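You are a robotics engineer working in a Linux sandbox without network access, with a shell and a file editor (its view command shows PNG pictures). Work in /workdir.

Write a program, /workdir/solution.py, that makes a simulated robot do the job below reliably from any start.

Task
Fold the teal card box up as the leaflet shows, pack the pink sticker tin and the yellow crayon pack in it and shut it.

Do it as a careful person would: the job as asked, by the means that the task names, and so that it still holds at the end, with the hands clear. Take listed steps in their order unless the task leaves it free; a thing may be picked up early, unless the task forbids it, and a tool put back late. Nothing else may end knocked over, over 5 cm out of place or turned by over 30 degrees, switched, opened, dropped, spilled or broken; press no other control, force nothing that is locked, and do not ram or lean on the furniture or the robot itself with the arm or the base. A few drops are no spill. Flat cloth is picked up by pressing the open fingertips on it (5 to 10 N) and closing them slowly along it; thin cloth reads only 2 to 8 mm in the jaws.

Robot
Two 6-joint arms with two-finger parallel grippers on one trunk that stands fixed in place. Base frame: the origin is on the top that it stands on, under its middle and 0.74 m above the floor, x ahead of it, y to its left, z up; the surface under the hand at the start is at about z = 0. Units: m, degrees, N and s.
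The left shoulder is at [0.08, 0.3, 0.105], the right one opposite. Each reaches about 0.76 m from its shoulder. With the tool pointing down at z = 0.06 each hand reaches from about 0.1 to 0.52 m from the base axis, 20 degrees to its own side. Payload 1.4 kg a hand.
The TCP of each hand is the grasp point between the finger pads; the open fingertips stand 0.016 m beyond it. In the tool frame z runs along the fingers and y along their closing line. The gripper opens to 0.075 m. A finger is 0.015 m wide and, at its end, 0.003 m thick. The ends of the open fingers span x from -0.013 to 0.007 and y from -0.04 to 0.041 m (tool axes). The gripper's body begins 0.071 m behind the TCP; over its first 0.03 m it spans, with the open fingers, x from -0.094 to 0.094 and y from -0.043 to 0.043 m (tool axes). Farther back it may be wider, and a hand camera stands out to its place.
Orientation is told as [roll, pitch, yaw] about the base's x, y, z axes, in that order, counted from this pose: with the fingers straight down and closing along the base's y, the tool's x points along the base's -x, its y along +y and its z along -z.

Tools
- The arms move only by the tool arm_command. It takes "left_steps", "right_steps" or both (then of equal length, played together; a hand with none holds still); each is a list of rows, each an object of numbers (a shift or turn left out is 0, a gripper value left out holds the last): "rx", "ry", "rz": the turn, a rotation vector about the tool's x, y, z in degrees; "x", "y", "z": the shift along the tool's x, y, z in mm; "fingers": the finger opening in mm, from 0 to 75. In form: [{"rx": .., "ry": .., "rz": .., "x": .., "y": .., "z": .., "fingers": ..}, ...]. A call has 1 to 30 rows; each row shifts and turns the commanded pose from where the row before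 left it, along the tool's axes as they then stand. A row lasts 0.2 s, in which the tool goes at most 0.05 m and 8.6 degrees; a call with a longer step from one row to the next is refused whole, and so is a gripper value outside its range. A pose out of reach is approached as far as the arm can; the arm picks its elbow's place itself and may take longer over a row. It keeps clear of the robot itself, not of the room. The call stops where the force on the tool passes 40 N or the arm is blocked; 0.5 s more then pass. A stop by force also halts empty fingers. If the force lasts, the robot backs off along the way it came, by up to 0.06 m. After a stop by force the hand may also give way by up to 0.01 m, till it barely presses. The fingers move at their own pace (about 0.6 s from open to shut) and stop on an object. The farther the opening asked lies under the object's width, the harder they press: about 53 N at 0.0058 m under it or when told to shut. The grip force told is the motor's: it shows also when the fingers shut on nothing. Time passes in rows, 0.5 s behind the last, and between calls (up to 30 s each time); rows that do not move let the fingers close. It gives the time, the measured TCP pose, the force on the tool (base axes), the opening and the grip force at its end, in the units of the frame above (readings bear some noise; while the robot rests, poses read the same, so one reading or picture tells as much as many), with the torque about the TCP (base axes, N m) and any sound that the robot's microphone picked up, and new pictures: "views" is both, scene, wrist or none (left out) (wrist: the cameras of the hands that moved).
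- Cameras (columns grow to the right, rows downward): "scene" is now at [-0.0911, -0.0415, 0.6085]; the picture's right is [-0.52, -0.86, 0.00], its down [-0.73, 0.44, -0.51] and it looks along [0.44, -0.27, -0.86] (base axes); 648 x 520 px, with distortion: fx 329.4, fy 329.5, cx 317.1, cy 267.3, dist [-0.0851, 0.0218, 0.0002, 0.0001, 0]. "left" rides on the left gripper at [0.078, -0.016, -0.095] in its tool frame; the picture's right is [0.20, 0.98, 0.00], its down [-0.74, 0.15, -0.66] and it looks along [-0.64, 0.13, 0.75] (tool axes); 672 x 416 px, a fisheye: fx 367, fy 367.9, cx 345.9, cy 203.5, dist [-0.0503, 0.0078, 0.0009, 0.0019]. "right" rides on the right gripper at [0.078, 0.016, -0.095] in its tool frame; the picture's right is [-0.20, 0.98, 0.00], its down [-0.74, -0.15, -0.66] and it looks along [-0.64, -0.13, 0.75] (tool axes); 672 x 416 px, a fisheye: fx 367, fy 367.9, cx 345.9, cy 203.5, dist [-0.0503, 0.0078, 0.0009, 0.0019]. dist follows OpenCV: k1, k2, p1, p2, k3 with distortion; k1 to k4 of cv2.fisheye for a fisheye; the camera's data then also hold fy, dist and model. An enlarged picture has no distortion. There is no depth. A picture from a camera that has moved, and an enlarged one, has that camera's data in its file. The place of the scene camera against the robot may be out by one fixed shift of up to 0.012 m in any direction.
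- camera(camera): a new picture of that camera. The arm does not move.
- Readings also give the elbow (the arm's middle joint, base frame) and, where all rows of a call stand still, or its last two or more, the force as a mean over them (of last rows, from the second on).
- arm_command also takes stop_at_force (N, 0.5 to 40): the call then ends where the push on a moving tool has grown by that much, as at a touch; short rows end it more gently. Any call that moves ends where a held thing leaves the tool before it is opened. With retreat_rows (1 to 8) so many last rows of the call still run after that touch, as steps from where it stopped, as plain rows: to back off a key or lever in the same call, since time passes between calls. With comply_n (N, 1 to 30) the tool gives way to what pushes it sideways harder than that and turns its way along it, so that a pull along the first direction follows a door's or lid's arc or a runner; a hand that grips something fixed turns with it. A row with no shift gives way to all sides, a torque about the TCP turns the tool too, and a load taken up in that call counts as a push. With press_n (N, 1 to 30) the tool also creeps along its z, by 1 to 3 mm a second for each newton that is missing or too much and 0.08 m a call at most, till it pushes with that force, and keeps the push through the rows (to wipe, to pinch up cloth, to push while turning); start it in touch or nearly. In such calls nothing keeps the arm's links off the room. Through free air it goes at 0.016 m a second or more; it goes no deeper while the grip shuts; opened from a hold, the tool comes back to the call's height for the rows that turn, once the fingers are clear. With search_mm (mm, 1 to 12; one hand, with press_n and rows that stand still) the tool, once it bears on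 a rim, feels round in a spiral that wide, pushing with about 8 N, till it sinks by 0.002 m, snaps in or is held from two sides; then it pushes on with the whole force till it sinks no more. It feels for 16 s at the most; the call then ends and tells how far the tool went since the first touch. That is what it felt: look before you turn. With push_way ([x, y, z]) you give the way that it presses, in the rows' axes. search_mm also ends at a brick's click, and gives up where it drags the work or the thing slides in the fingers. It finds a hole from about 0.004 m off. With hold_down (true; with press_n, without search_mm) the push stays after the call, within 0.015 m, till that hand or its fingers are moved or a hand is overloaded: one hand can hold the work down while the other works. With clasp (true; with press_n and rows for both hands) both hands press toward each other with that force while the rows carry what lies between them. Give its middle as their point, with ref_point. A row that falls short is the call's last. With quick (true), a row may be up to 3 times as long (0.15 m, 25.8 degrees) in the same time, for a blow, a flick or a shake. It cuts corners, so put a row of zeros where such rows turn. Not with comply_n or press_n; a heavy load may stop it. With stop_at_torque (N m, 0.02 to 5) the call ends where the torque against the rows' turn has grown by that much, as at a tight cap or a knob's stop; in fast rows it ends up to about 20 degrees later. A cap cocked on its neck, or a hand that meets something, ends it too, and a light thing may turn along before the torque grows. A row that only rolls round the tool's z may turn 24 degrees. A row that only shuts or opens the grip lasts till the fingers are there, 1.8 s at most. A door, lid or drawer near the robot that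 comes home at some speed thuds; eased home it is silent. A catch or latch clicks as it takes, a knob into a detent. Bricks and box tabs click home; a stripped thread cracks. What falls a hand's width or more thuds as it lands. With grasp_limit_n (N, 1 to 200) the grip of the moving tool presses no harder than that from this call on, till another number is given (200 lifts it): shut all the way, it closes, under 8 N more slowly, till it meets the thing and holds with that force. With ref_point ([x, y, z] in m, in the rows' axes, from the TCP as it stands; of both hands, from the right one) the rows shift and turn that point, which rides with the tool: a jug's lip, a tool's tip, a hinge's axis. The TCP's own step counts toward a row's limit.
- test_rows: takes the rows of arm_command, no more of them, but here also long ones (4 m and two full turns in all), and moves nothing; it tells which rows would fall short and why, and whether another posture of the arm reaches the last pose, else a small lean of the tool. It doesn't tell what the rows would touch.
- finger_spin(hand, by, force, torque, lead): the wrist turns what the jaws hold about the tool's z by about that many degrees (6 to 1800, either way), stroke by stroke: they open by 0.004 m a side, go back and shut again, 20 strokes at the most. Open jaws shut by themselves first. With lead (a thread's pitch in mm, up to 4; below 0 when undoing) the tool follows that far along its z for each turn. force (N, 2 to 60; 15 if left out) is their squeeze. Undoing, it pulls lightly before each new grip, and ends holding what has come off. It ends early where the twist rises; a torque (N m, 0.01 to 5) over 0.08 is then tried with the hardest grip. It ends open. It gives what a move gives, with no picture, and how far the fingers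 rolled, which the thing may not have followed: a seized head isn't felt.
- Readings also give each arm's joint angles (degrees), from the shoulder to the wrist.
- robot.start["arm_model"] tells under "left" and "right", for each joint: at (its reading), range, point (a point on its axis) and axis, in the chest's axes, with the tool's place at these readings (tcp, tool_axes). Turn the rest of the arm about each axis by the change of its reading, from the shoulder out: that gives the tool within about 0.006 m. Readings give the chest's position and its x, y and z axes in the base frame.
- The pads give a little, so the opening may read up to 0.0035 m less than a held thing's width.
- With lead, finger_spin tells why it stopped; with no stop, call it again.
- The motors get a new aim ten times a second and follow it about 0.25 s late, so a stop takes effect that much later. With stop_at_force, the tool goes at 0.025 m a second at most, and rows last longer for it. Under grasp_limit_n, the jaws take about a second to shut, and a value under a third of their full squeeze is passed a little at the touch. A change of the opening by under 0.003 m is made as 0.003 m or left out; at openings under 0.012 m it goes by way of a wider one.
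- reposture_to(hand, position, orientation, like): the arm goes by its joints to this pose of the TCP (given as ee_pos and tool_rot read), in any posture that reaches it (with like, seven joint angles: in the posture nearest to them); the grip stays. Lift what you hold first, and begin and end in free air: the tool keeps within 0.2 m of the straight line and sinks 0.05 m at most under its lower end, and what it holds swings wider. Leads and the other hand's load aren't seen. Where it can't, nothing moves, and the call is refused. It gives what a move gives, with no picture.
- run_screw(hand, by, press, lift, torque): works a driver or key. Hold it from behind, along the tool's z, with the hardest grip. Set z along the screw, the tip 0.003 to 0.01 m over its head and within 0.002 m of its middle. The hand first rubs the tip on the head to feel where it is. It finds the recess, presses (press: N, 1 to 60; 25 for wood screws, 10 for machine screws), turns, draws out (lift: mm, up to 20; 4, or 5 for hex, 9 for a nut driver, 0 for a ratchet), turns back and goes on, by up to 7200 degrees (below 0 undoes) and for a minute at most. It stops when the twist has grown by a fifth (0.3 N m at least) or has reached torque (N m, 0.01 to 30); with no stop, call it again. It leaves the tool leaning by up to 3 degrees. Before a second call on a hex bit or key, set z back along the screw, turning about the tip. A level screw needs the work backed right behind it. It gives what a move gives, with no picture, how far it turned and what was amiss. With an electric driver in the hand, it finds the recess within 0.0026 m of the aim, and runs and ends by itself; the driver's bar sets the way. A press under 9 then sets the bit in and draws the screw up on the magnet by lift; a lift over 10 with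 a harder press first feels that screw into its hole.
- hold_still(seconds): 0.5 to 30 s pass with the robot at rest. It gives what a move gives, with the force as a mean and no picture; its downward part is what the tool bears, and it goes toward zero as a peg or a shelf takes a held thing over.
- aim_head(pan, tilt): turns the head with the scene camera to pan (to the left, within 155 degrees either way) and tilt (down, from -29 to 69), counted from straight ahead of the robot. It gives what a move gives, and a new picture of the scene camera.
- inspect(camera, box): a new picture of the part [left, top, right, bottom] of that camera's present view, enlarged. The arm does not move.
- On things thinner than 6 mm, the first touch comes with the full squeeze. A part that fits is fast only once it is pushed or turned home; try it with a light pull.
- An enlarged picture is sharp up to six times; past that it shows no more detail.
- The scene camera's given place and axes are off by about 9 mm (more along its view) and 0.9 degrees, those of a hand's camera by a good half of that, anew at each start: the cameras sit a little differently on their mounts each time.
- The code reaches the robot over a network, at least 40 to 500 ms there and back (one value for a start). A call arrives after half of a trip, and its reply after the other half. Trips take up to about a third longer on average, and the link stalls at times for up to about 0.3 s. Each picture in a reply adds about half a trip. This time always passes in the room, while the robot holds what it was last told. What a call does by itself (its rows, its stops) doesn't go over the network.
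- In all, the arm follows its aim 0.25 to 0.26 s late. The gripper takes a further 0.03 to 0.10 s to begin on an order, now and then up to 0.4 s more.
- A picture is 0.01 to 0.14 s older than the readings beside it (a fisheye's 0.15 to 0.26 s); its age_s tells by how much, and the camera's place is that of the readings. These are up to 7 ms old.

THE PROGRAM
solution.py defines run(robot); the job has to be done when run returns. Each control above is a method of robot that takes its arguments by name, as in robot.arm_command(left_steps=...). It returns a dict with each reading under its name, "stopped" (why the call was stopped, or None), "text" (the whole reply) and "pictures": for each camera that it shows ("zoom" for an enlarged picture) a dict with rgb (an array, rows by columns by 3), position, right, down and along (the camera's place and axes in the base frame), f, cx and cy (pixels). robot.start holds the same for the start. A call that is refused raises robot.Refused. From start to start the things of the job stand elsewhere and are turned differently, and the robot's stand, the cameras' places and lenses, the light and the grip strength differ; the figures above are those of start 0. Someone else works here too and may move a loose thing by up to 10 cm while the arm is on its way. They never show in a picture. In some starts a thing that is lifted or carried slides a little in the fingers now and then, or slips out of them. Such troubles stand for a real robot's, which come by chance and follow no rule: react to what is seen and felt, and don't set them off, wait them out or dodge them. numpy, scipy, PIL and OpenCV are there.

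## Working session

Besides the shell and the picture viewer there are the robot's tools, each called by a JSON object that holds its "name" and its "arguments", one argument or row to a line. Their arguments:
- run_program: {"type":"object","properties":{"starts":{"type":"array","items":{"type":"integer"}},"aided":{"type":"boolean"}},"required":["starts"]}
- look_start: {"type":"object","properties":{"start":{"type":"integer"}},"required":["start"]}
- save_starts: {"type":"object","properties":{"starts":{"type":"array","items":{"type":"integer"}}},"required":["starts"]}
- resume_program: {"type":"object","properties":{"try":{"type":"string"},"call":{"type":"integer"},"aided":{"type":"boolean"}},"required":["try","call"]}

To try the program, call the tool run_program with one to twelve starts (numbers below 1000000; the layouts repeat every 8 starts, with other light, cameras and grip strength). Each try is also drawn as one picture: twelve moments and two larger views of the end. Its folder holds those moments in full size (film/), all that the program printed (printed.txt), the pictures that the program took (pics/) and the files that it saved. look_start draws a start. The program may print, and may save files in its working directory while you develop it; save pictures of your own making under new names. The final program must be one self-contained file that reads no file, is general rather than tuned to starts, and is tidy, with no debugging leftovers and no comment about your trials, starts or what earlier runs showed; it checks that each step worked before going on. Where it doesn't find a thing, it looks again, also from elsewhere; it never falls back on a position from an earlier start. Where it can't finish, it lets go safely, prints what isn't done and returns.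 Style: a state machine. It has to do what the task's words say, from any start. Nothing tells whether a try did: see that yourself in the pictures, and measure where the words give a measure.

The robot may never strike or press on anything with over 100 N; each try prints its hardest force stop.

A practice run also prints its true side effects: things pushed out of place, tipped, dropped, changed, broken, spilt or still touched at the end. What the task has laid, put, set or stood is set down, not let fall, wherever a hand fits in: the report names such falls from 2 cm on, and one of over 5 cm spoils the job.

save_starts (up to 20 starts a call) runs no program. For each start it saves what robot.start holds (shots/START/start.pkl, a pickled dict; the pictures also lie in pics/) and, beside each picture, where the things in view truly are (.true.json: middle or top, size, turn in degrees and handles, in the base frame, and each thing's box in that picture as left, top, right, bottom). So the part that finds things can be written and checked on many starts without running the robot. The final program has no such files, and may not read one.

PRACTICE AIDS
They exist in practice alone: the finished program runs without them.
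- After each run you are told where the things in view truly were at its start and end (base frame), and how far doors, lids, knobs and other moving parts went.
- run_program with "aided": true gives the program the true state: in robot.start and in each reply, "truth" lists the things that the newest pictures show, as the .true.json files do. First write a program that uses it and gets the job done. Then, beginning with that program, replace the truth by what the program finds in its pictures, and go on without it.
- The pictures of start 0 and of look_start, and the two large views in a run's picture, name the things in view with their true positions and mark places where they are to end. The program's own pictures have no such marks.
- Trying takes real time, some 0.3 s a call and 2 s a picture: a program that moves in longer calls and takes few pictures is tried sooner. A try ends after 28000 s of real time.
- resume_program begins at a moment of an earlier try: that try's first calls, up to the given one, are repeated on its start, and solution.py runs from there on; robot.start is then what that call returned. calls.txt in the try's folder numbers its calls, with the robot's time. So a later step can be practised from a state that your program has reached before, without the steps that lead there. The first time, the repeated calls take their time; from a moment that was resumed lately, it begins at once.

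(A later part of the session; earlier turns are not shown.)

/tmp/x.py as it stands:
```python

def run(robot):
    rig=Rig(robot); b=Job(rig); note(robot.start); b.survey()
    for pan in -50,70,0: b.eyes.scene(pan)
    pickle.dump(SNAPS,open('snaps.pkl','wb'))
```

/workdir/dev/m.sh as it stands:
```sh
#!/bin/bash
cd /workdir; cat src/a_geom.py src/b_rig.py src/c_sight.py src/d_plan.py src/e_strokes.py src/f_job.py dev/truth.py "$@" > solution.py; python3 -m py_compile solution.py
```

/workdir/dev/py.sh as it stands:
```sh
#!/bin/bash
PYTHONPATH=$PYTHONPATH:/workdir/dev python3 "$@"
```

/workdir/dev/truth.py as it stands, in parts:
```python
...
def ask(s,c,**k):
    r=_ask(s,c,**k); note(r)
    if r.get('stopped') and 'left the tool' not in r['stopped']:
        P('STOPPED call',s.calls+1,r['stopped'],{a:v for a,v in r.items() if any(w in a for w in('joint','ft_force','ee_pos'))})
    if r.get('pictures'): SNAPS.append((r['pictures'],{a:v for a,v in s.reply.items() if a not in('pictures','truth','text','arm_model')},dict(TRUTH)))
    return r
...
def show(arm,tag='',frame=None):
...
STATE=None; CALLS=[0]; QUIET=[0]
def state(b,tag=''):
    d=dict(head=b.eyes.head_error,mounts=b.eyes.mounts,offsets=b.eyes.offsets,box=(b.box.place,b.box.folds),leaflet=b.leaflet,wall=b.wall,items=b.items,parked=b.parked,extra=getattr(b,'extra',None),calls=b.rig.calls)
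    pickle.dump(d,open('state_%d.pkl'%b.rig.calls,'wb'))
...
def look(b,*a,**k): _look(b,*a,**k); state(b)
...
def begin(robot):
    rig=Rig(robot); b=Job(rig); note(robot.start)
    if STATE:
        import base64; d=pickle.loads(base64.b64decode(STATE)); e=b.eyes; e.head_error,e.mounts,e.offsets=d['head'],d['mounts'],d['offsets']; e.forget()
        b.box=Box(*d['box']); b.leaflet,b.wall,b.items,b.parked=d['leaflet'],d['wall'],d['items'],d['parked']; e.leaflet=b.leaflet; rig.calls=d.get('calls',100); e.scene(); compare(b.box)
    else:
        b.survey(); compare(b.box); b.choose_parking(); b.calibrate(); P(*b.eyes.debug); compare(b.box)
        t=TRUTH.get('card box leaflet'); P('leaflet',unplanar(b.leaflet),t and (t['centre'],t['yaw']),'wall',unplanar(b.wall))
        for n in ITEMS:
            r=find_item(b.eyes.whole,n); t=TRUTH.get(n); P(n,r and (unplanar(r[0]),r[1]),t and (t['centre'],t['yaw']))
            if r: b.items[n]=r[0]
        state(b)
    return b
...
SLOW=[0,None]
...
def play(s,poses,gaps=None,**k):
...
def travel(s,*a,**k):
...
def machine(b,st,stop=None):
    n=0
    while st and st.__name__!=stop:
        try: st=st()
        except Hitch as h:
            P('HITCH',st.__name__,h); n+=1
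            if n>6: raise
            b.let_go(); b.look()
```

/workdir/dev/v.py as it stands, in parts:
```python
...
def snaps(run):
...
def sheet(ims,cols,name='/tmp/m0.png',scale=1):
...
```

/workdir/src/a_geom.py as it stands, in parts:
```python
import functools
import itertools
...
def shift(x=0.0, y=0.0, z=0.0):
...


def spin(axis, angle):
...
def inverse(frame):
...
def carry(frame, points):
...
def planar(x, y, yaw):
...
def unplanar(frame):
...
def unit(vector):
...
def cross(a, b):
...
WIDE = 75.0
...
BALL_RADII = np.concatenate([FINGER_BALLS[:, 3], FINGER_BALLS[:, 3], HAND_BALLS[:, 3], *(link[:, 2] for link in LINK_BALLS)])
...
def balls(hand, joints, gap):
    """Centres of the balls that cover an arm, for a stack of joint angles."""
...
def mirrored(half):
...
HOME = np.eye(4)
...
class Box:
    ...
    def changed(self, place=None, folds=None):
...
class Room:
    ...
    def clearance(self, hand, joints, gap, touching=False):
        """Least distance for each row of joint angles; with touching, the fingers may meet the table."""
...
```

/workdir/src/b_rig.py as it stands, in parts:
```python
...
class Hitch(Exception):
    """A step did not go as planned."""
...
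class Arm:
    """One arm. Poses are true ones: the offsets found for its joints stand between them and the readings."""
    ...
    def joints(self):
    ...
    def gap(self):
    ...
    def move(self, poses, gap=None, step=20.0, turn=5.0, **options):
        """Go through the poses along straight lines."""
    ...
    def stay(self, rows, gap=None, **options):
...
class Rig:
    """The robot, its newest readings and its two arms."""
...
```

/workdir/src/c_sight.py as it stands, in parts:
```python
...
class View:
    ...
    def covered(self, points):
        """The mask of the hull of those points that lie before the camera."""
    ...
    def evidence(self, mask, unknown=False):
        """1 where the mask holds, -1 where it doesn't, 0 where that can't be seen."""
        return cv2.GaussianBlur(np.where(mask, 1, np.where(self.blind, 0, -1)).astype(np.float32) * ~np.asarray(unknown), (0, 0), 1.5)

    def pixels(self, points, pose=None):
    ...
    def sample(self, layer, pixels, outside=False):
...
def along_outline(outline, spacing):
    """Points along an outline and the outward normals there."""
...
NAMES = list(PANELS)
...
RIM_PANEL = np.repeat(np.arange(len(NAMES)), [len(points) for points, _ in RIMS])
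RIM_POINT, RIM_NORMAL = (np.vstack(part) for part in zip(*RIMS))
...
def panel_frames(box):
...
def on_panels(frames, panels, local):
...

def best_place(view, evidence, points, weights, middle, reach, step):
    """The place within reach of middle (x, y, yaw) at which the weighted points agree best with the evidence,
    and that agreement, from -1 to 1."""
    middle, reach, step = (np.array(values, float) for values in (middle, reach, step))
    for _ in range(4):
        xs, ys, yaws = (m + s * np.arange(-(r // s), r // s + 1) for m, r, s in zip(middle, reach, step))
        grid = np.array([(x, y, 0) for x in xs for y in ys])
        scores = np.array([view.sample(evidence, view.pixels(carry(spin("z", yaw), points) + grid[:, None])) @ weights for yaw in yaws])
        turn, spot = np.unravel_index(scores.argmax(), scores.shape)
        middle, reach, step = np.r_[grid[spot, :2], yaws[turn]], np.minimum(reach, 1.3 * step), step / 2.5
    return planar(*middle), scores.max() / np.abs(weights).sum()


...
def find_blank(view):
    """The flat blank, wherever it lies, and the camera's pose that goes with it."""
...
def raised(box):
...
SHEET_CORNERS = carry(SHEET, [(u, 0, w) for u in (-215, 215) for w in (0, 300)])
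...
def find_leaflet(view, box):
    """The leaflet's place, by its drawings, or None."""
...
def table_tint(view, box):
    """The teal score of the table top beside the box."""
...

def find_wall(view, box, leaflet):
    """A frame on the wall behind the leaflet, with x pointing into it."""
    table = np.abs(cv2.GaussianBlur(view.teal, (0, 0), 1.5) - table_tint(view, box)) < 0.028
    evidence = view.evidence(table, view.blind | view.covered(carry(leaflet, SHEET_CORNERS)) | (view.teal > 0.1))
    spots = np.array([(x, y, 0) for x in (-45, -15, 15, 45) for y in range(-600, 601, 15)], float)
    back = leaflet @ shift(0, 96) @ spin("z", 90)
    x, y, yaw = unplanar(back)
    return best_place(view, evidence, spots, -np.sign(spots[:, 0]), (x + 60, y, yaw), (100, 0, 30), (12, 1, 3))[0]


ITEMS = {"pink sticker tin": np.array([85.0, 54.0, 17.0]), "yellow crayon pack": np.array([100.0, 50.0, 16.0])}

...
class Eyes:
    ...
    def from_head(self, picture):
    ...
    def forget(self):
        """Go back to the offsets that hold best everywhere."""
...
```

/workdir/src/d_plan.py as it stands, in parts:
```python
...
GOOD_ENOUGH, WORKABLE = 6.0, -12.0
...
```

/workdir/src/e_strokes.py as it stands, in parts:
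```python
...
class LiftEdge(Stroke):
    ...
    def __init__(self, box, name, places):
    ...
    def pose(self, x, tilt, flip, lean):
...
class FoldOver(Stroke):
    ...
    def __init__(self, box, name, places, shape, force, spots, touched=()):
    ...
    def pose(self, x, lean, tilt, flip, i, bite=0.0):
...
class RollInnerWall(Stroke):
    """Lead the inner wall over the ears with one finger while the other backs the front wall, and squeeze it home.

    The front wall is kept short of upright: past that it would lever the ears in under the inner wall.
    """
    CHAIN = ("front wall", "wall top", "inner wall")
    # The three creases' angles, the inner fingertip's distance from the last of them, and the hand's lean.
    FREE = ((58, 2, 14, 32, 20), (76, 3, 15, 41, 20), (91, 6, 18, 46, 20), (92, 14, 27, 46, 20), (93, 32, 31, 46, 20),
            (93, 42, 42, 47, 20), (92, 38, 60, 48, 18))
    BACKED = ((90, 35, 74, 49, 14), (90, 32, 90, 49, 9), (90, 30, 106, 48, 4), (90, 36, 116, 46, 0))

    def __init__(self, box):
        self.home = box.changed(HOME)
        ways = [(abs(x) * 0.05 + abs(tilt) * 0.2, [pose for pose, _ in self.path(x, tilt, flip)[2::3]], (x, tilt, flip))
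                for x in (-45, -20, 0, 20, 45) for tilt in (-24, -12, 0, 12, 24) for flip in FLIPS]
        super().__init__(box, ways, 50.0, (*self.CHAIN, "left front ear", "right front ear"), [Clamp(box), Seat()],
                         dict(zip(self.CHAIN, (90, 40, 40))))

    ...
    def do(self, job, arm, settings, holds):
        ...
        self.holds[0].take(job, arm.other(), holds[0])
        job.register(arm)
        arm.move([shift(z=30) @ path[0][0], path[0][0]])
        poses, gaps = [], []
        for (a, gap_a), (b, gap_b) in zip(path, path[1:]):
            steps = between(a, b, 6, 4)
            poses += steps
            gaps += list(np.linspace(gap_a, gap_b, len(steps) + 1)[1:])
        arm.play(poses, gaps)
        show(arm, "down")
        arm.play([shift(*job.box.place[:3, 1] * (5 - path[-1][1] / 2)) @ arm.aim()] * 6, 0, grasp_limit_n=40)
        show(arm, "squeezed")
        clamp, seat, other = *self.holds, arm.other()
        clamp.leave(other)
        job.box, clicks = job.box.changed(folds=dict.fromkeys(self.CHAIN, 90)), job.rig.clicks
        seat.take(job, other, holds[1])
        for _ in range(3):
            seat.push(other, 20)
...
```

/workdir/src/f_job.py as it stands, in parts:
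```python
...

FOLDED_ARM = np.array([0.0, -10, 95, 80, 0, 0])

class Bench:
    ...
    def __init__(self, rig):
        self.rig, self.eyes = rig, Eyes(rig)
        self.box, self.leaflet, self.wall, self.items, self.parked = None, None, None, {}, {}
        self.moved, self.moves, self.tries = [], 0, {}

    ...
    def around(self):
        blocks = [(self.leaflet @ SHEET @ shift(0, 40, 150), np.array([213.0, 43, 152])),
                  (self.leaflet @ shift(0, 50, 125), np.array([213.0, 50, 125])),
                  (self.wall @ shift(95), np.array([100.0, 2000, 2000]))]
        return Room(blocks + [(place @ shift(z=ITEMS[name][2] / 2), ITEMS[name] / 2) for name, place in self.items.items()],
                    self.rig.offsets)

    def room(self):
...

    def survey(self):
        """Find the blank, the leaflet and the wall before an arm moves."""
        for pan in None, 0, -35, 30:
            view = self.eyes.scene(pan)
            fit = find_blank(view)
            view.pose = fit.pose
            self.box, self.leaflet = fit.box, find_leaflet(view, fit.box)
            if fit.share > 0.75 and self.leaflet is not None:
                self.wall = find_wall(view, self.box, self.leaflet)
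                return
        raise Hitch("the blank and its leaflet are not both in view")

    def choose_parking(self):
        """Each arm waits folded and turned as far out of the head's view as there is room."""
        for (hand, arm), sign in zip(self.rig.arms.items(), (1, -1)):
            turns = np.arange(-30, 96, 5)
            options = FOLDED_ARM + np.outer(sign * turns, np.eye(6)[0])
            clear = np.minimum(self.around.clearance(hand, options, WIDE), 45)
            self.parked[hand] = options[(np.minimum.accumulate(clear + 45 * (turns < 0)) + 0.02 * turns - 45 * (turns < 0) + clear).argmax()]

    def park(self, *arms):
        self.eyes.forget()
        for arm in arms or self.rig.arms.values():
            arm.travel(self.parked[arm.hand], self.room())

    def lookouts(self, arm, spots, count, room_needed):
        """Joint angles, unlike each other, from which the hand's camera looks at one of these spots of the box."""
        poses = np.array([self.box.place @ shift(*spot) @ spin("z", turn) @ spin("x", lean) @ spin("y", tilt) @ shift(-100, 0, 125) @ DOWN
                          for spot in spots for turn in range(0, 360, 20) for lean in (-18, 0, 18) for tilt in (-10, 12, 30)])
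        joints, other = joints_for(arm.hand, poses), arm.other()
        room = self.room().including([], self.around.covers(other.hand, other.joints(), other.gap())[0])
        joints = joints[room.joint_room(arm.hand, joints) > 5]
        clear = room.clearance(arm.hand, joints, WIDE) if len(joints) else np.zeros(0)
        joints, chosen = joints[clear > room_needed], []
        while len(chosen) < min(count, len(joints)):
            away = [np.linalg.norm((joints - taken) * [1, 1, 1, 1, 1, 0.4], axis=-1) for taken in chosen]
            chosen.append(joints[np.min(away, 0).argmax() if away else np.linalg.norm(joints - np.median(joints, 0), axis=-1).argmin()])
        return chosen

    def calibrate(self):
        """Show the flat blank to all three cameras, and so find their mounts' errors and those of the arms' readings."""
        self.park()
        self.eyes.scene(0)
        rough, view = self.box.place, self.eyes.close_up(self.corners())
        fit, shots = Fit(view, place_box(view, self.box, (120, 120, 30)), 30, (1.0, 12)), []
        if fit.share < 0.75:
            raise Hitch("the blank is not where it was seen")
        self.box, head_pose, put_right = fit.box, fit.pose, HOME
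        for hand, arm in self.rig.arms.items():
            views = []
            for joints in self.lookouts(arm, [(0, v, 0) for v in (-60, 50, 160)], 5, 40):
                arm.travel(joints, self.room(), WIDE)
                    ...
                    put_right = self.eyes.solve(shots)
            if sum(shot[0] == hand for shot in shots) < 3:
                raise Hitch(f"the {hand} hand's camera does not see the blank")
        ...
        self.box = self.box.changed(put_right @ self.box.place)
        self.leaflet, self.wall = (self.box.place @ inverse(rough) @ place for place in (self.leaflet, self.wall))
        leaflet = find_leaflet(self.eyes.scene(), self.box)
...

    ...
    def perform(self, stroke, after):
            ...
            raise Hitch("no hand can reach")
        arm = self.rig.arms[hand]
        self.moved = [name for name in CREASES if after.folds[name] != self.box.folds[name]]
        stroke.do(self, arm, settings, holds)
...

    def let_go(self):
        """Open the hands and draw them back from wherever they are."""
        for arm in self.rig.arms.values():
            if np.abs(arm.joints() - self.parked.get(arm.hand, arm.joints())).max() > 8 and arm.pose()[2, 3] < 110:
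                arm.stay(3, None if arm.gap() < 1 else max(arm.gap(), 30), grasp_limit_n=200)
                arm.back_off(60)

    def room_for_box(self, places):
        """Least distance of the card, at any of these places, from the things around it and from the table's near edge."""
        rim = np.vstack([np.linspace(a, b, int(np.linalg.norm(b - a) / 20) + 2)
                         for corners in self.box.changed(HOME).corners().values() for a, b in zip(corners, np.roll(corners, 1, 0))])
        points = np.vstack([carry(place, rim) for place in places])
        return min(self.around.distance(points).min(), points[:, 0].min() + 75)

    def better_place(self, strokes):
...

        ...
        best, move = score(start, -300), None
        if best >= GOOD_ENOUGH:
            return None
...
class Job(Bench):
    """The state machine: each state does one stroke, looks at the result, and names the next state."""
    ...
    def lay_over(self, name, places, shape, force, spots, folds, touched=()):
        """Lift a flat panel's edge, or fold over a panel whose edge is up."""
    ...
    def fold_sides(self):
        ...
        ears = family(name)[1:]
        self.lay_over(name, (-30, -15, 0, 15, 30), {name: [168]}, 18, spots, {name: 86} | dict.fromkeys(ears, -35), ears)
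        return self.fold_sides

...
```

View /tmp/m0.png

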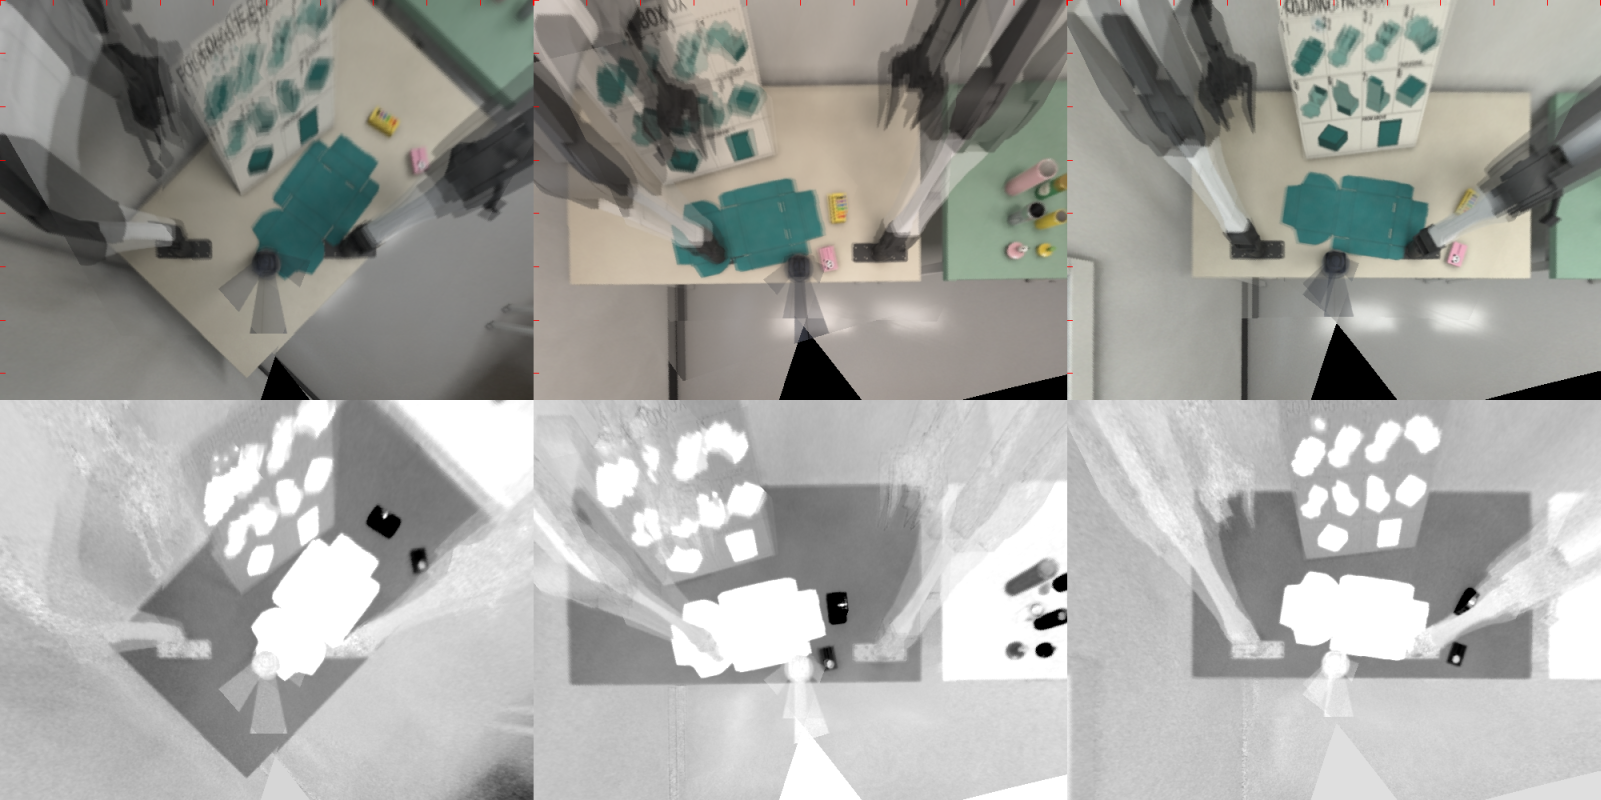

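```bash
cd /workdir; python3 - <<'E'
p='src/c_sight.py'; s=open(p).read()
def rep(a,b):
    global s
    assert a in s,a
    s=s.replace(a,b)
rep('''        """1 where the mask holds, -1 where it doesn't, 0 where that can't be seen."""
        return cv2.GaussianBlur(np.where(mask, 1, np.where(self.blind, 0, -1)).astype(np.float32) * ~np.asarray(unknown), (0, 0), 1.5)
''','''        """A function of points: 1 where the mask holds, -1 where it doesn't, 0 where that can't be seen."""
        layer = cv2.GaussianBlur(np.where(mask, 1, np.where(self.blind, 0, -1)).astype(np.float32) * ~np.asarray(unknown), (0, 0), 1.5)
        return lambda points: self.sample(layer, self.pixels(points))
''')
rep("def best_place(view, evidence,","def best_place(evidence,")
rep("view.sample(evidence, view.pixels(carry(spin(\"z\", yaw), points) + grid[:, None])) @ weights","evidence(carry(spin(\"z\", yaw), points) + grid[:, None]) @ weights")
s=s.replace("best_place(view, evidence,","best_place(evidence,")
a=s.index("def find_wall("); b=s.index("ITEMS = {")
s=s[:a]+'''TABLE = np.array([360.0, 645.0])


def find_table(views, box, leaflet):
    """The table's middle, with x pointing to the wall behind the leaflet; it is warmer in colour than walls and floor."""
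    tint, span = table_tint(views[0], box), np.arange(-1600, 1600, 8)
    cells = np.stack(np.meshgrid(span, span, [0], indexing="ij"), -1)[:, :, 0]
    seen = sum(view.evidence(np.abs(cv2.GaussianBlur(view.teal, (0, 0), 1.5) - tint) < 0.028,
                             view.blind | view.covered(carry(leaflet, SHEET_CORNERS)) | (view.teal > 0.1))(cells) for view in views)
    rim, outward = along_outline(np.array(mirrored([TABLE * [1, -1], TABLE])), 40)
    aside = np.array([-60, -20, 20, 60])
    spots = np.insert((rim + aside[:, None, None] * outward).reshape(-1, 2), 2, 0, 1)
    return best_place(lambda points: seen[tuple(np.moveaxis(np.searchsorted(span[:-1], points[..., :2] - 4), -1, 0))], spots,
                      np.repeat(-np.sign(aside), len(rim)), (300, 0, unplanar(leaflet)[2] + 90), (240, 540, 32), (30, 30, 4))[0]


'''+s[b:]
open(p,'w').write(s)

p='src/f_job.py'; s=open(p).read()
rep("FOLDED_ARM = np.array([0.0, -10, 95, 80, 0, 0])","PARKINGS = np.array([[turn, *fold, 0, 0] for turn in range(-40, 91, 10) for fold in ((-10, 95, 80), (-35, 112, 82))], float)")
rep("self.box, self.leaflet, self.wall, self.items, self.parked = None, None, None, {}, {}","self.box, self.leaflet, self.table, self.items = None, None, None, {}")
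rep("(self.wall @ shift(95), np.array([100.0, 2000, 2000]))]","(self.table @ shift(TABLE[0] + 100), np.array([100.0, 2000, 2000])),\n                  (self.table @ shift(0, TABLE[1] + 100), np.array([2000.0, 100, 2000]))]")
a=s.index("    def survey("); b=s.index("    def lookouts(")
s=s[:a]+'''    def survey(self):
        """Find the blank, the leaflet and the table, which stands in a corner of the room, before an arm moves."""
        views = [self.eyes.scene(pan) for pan in (None, 70, -40, 0)]
        for view in views:
            fit = find_blank(view)
            if fit.share > 0.75 and fit.count > 120:
                error = inverse(view.pose) @ fit.pose
                break
        else:
            raise Hitch("the blank is not in view")
        for view in views:
            view.pose = view.pose @ error
        self.box, self.leaflet = fit.box, next((place for view in views if (place := find_leaflet(view, fit.box)) is not None), None)
        if self.leaflet is None:
            raise Hitch("the leaflet is not in view")
        self.table = find_table(views, self.box, self.leaflet)

    def parking(self, arm, sights):
        """A folded posture near the arm's present one, out of the other arm's way, that leaves the head its view of the sights."""
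        options, eye = PARKINGS * [1 if arm.hand == "left" else -1, 1, 1, 1, 1, 1], self.eyes.whole.pose[:3, 3]
        aside = np.linalg.norm(cross(balls(arm.hand, options, WIDE)[:, :, None] - eye, unit(sights - eye)), axis=-1)
        hidden = (aside < BALL_RADII[:, None] + 8).any(1).mean(1)
        return options[(150 * hidden + 0.1 * np.abs(options - arm.joints())[:, :3].max(1) + 0.3 * np.maximum(20 - PARKINGS[:, 0], 0)
                        - 2 * np.minimum(self.room().clearance(arm.hand, options, WIDE), 35)).argmin()]

    def park(self, *arms, sights=None):
        """Take the arms out of the head's view of the box, above all of its raised parts."""
        if sights is None:
            wanted = np.isin(RIM_PANEL, [NAMES.index(name) for name in raised(self.box)])
            points = on_panels(panel_frames(self.box), RIM_PANEL, np.c_[RIM_POINT, 0 * RIM_PANEL])
            sights = np.vstack([points[::12], points[wanted][::4]])
        self.eyes.forget()
        for arm in arms or self.rig.arms.values():
            arm.travel(self.parking(arm, sights), self.room())

'''+s[b:]
rep("self.leaflet, self.wall = (self.box.place @ inverse(rough) @ place for place in (self.leaflet, self.wall))","self.leaflet, self.table = (self.box.place @ inverse(rough) @ place for place in (self.leaflet, self.table))")
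rep("        self.park()\n        self.eyes.scene(0)\n","        self.park()\n        self.eyes.scene()\n")
rep("if np.abs(arm.joints() - self.parked.get(arm.hand, arm.joints())).max() > 8 and arm.pose()[2, 3] < 110:","if arm.pose()[2, 3] < 110:")
rep("and from the table's near edge.","and from the table's edges.")
rep("points[:, 0].min() + 75)","(TABLE - np.abs(carry(inverse(self.table), points)[:, :2])).min() + 20)")
rep("if best >= GOOD_ENOUGH:","if best >= GOOD_ENOUGH - 5 * self.moves:")
rep("self.lay_over(name, (-30, -15, 0, 15, 30), {name: [168]}, 18,","self.lay_over(name, (-30, -15, 0, 15, 30), {name: [168]}, 24,")
open(p,'w').write(s)

p='dev/truth.py'; s=open(p).read()
rep("wall=b.wall,items=b.items,parked=b.parked,","table=b.table,items=b.items,")
rep("b.leaflet,b.wall,b.items,b.parked=d['leaflet'],d['wall'],d['items'],d['parked']","b.leaflet,b.table,b.items=d['leaflet'],d['table'] if 'table' in d else planar(310,-60,1),d['items']")
rep("b.choose_parking(); ","")
rep("'wall',unplanar(b.wall)","'table',unplanar(b.table)")
open(p,'w').write(s)
p='dev/v.py'; s=open(p).read()
rep("b.leaflet,b.wall,b.items,b.parked=d['leaflet'],d['wall'],d['items'],d['parked']","b.leaflet,b.table,b.items=d['leaflet'],d['table'] if 'table' in d else planar(310,-60,1),d['items']")
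open(p,'w').write(s)
E
dev/m.sh /tmp/x.py; cat > /tmp/y.py <<'E'
from v import *
ims=[]
for s in 7,2,5:
    S=snaps('059_start%d'%s)
    class R:
        class Refused(Exception): pass
        start=S[0][2]
    b=Job(Rig(R)); it=iter([S[0],S[2],S[1],S[3]])
    def scene(pan=None): b.eyes.whole=b.eyes.from_head(next(it)[1]); return b.eyes.whole
    b.eyes.scene=scene; t=time.time(); b.survey(); print(s,unplanar(b.box.place),unplanar(b.leaflet),unplanar(b.table),time.time()-t)
    pts=on_panels(panel_frames(b.box), RIM_PANEL, np.c_[RIM_POINT, 0 * RIM_PANEL])[::12]
    for arm in b.rig.arms.values():
        q=b.parking(arm,pts); print('  ',arm.joints(),b.room().clearance(arm.hand,arm.joints(),WIDE),q,b.room().clearance(arm.hand,q,WIDE))
    v=b.eyes.whole; im=v.colours.astype(np.uint8).copy()
    rim=along_outline(np.array(mirrored([TABLE * [1, -1], TABLE])), 20)[0]
    for p in v.pixels(carry(b.table,np.insert(rim,2,0,1))): cv2.circle(im,tuple(int(x) for x in p),1,(255,0,0),-1)
    ims.append(im)
sheet(ims,3,scale=.8)
E
dev/py.sh /tmp/y.py
```

```text
7 [ 258.4 -213.1   53. ] [454.6 -13.4 -53.5] [ 298.1 -129.1   46. ] 2.6771161556243896
   [-10.3 -21.1 110.8  61.6  -2.1 -10.7] [16.] [-30. -10.  95.  80.   0.   0.] [22.]
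   [-59.    1.2 102.1  76.7  -0.5 -59. ] [45.4] [-50. -10.  95.  80.   0.   0.] [32.]
2 [151.3 135.   12.7] [444.6 322.9 -74.5] [301. 209.   1.] 2.3224754333496094
   [-0.3  4.2 95.4 80.8 -0.2 -0.4] [29.] [ 20. -10.  95.  80.   0.   0.] [32.]
   [ 0.2 24.9 72.9 81.9  0.2  0.3] [24.5] [-20. -10.  95.  80.   0.   0.] [32.]
5 [ 191.9 -151.2   -8.7] [535.3 -92.2 -83.6] [ 327.6 -117.6   -0.6] 1.8522603511810303
   [-0.2 25.1 71.9 82.9 -0.1 -0.4] [20.4] [ 20. -10.  95.  80.   0.   0.] [32.]
   [-58.9   1.2 102.1  76.3  -0.6 -58.8] [46.6] [-50. -10.  95.  80.   0.   0.] [32.]
```

View /tmp/m0.png

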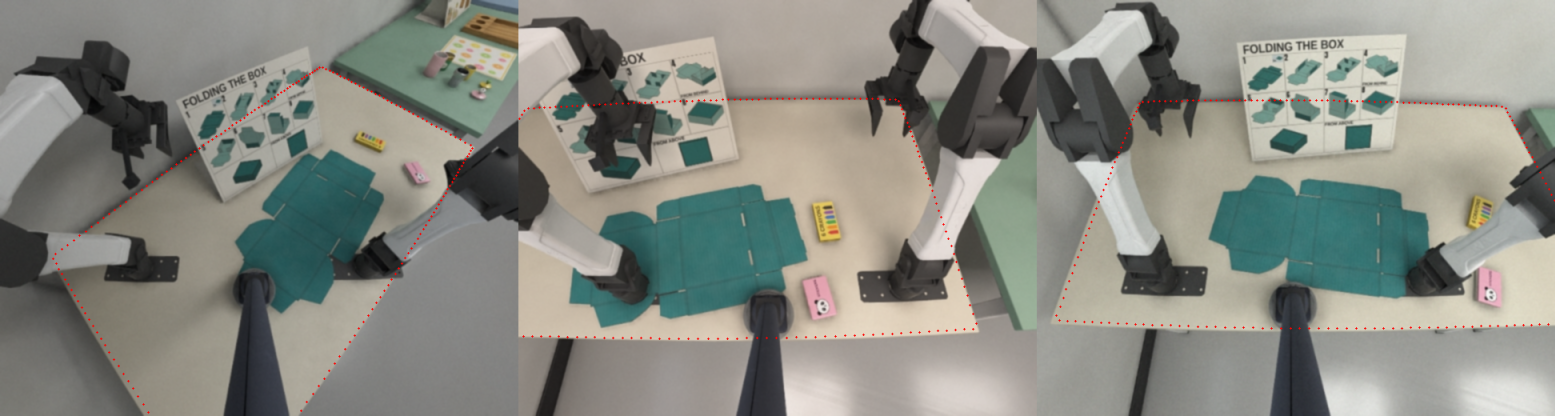

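```bash
cd /workdir; python3 - <<'E'
def rep(a,b):
    global s
    assert a in s,a
    s=s.replace(a,b)
p='src/f_job.py'; s=open(p).read()
a=s.index("    def let_go("); b=s.index("    def room_for_box(")
s=s[:a]+'''    def let_go(self):
        """Ease the hands off, open them and draw them back from wherever they are, the helping one last."""
        low = [arm for arm in self.rig.arms.values() if arm.pose()[2, 3] < 125]
        low.sort(key=lambda arm: arm is not self.working)
        for arm in low:
            with contextlib.suppress(Hitch):
                arm.move([arm.pose()])
                arm.stay(3, None if arm.gap() < 1 else min(arm.gap() + 25, WIDE), grasp_limit_n=200)
        for draw, arm in itertools.product((Arm.back_off, Arm.rise, Arm.rise), low):
            if arm.pose()[2, 3] < 110:
                with contextlib.suppress(Hitch):
                    draw(arm, 125 - arm.pose()[2, 3])

'''+s[b:]
rep("        arm = self.rig.arms[hand]\n","        self.working = arm = self.rig.arms[hand]\n")
rep("self.moved, self.moves, self.tries = [], 0, {}","self.working, self.moved, self.moves, self.tries = None, [], 0, {}")
open(p,'w').write(s)
p='src/a_geom.py'; s=open(p).read()
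rep("import functools","import contextlib\nimport functools")
open(p,'w').write(s)
p='src/e_strokes.py'; s=open(p).read()
a=s.index("    FREE = ("); b=s.index("    def __init__(self, box):\n        self.home = box.changed(HOME)\n        ways")
s=s[:a]+'''    FREE = ((58, 2, 14, 32, 20), (76, 3, 15, 41, 20), (91, 8, 18, 46, 20), (92, 18, 25, 46, 20), (93, 30, 33, 46, 20),
            (93, 40, 44, 47, 20), (92, 45, 53, 48, 18))
    BACKED = ((90, 50, 62, 49, 14), (90, 54, 70, 49, 9), (90, 58, 80, 48, 4), (90, 64, 88, 46, 0))

'''+s[b:]
rep("        arm.play(poses, gaps)\n        show(arm, \"down\")","        SLOW[0] = 6; arm.play(poses, gaps); SLOW[0] = 0\n        show(arm, \"down\")")
open(p,'w').write(s)
p='dev/truth.py'; s=open(p).read()
rep("            if n>6: raise\n","            if n>4 or st.__name__=='roll_inner_wall': b.let_go(); b.look(); return\n")
rep("    if r.get('stopped') and","    if r.get('stopped') and")
open(p,'w').write(s)
E
cat > /tmp/x.py <<'E'

def main(b):
    machine(b,b.fold_sides,'crease_lid_parts')
E
dev/m.sh /tmp/x.py; cat > dev/oo.sh <<'E'
#!/bin/bash
# oo.sh RUNNUM : short logs of a batch
cd /workdir; for d in runs/$1_start*; do echo "== $d"; grep -v -E '^   (hold|gripped|back|round|pinch|roll|over|error|  \.)|^(mount|solve|leaflet|pink|yellow)|^    at|^  File|^    [ ~^]' $d/out.txt | sed -E 's/array|np.float64//g; s/ at \[/ [/; s/\| STATE/S/' | cut -c1-${2:-150}; done
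E
chmod +x dev/oo.sh
```

```text
(no output)
```

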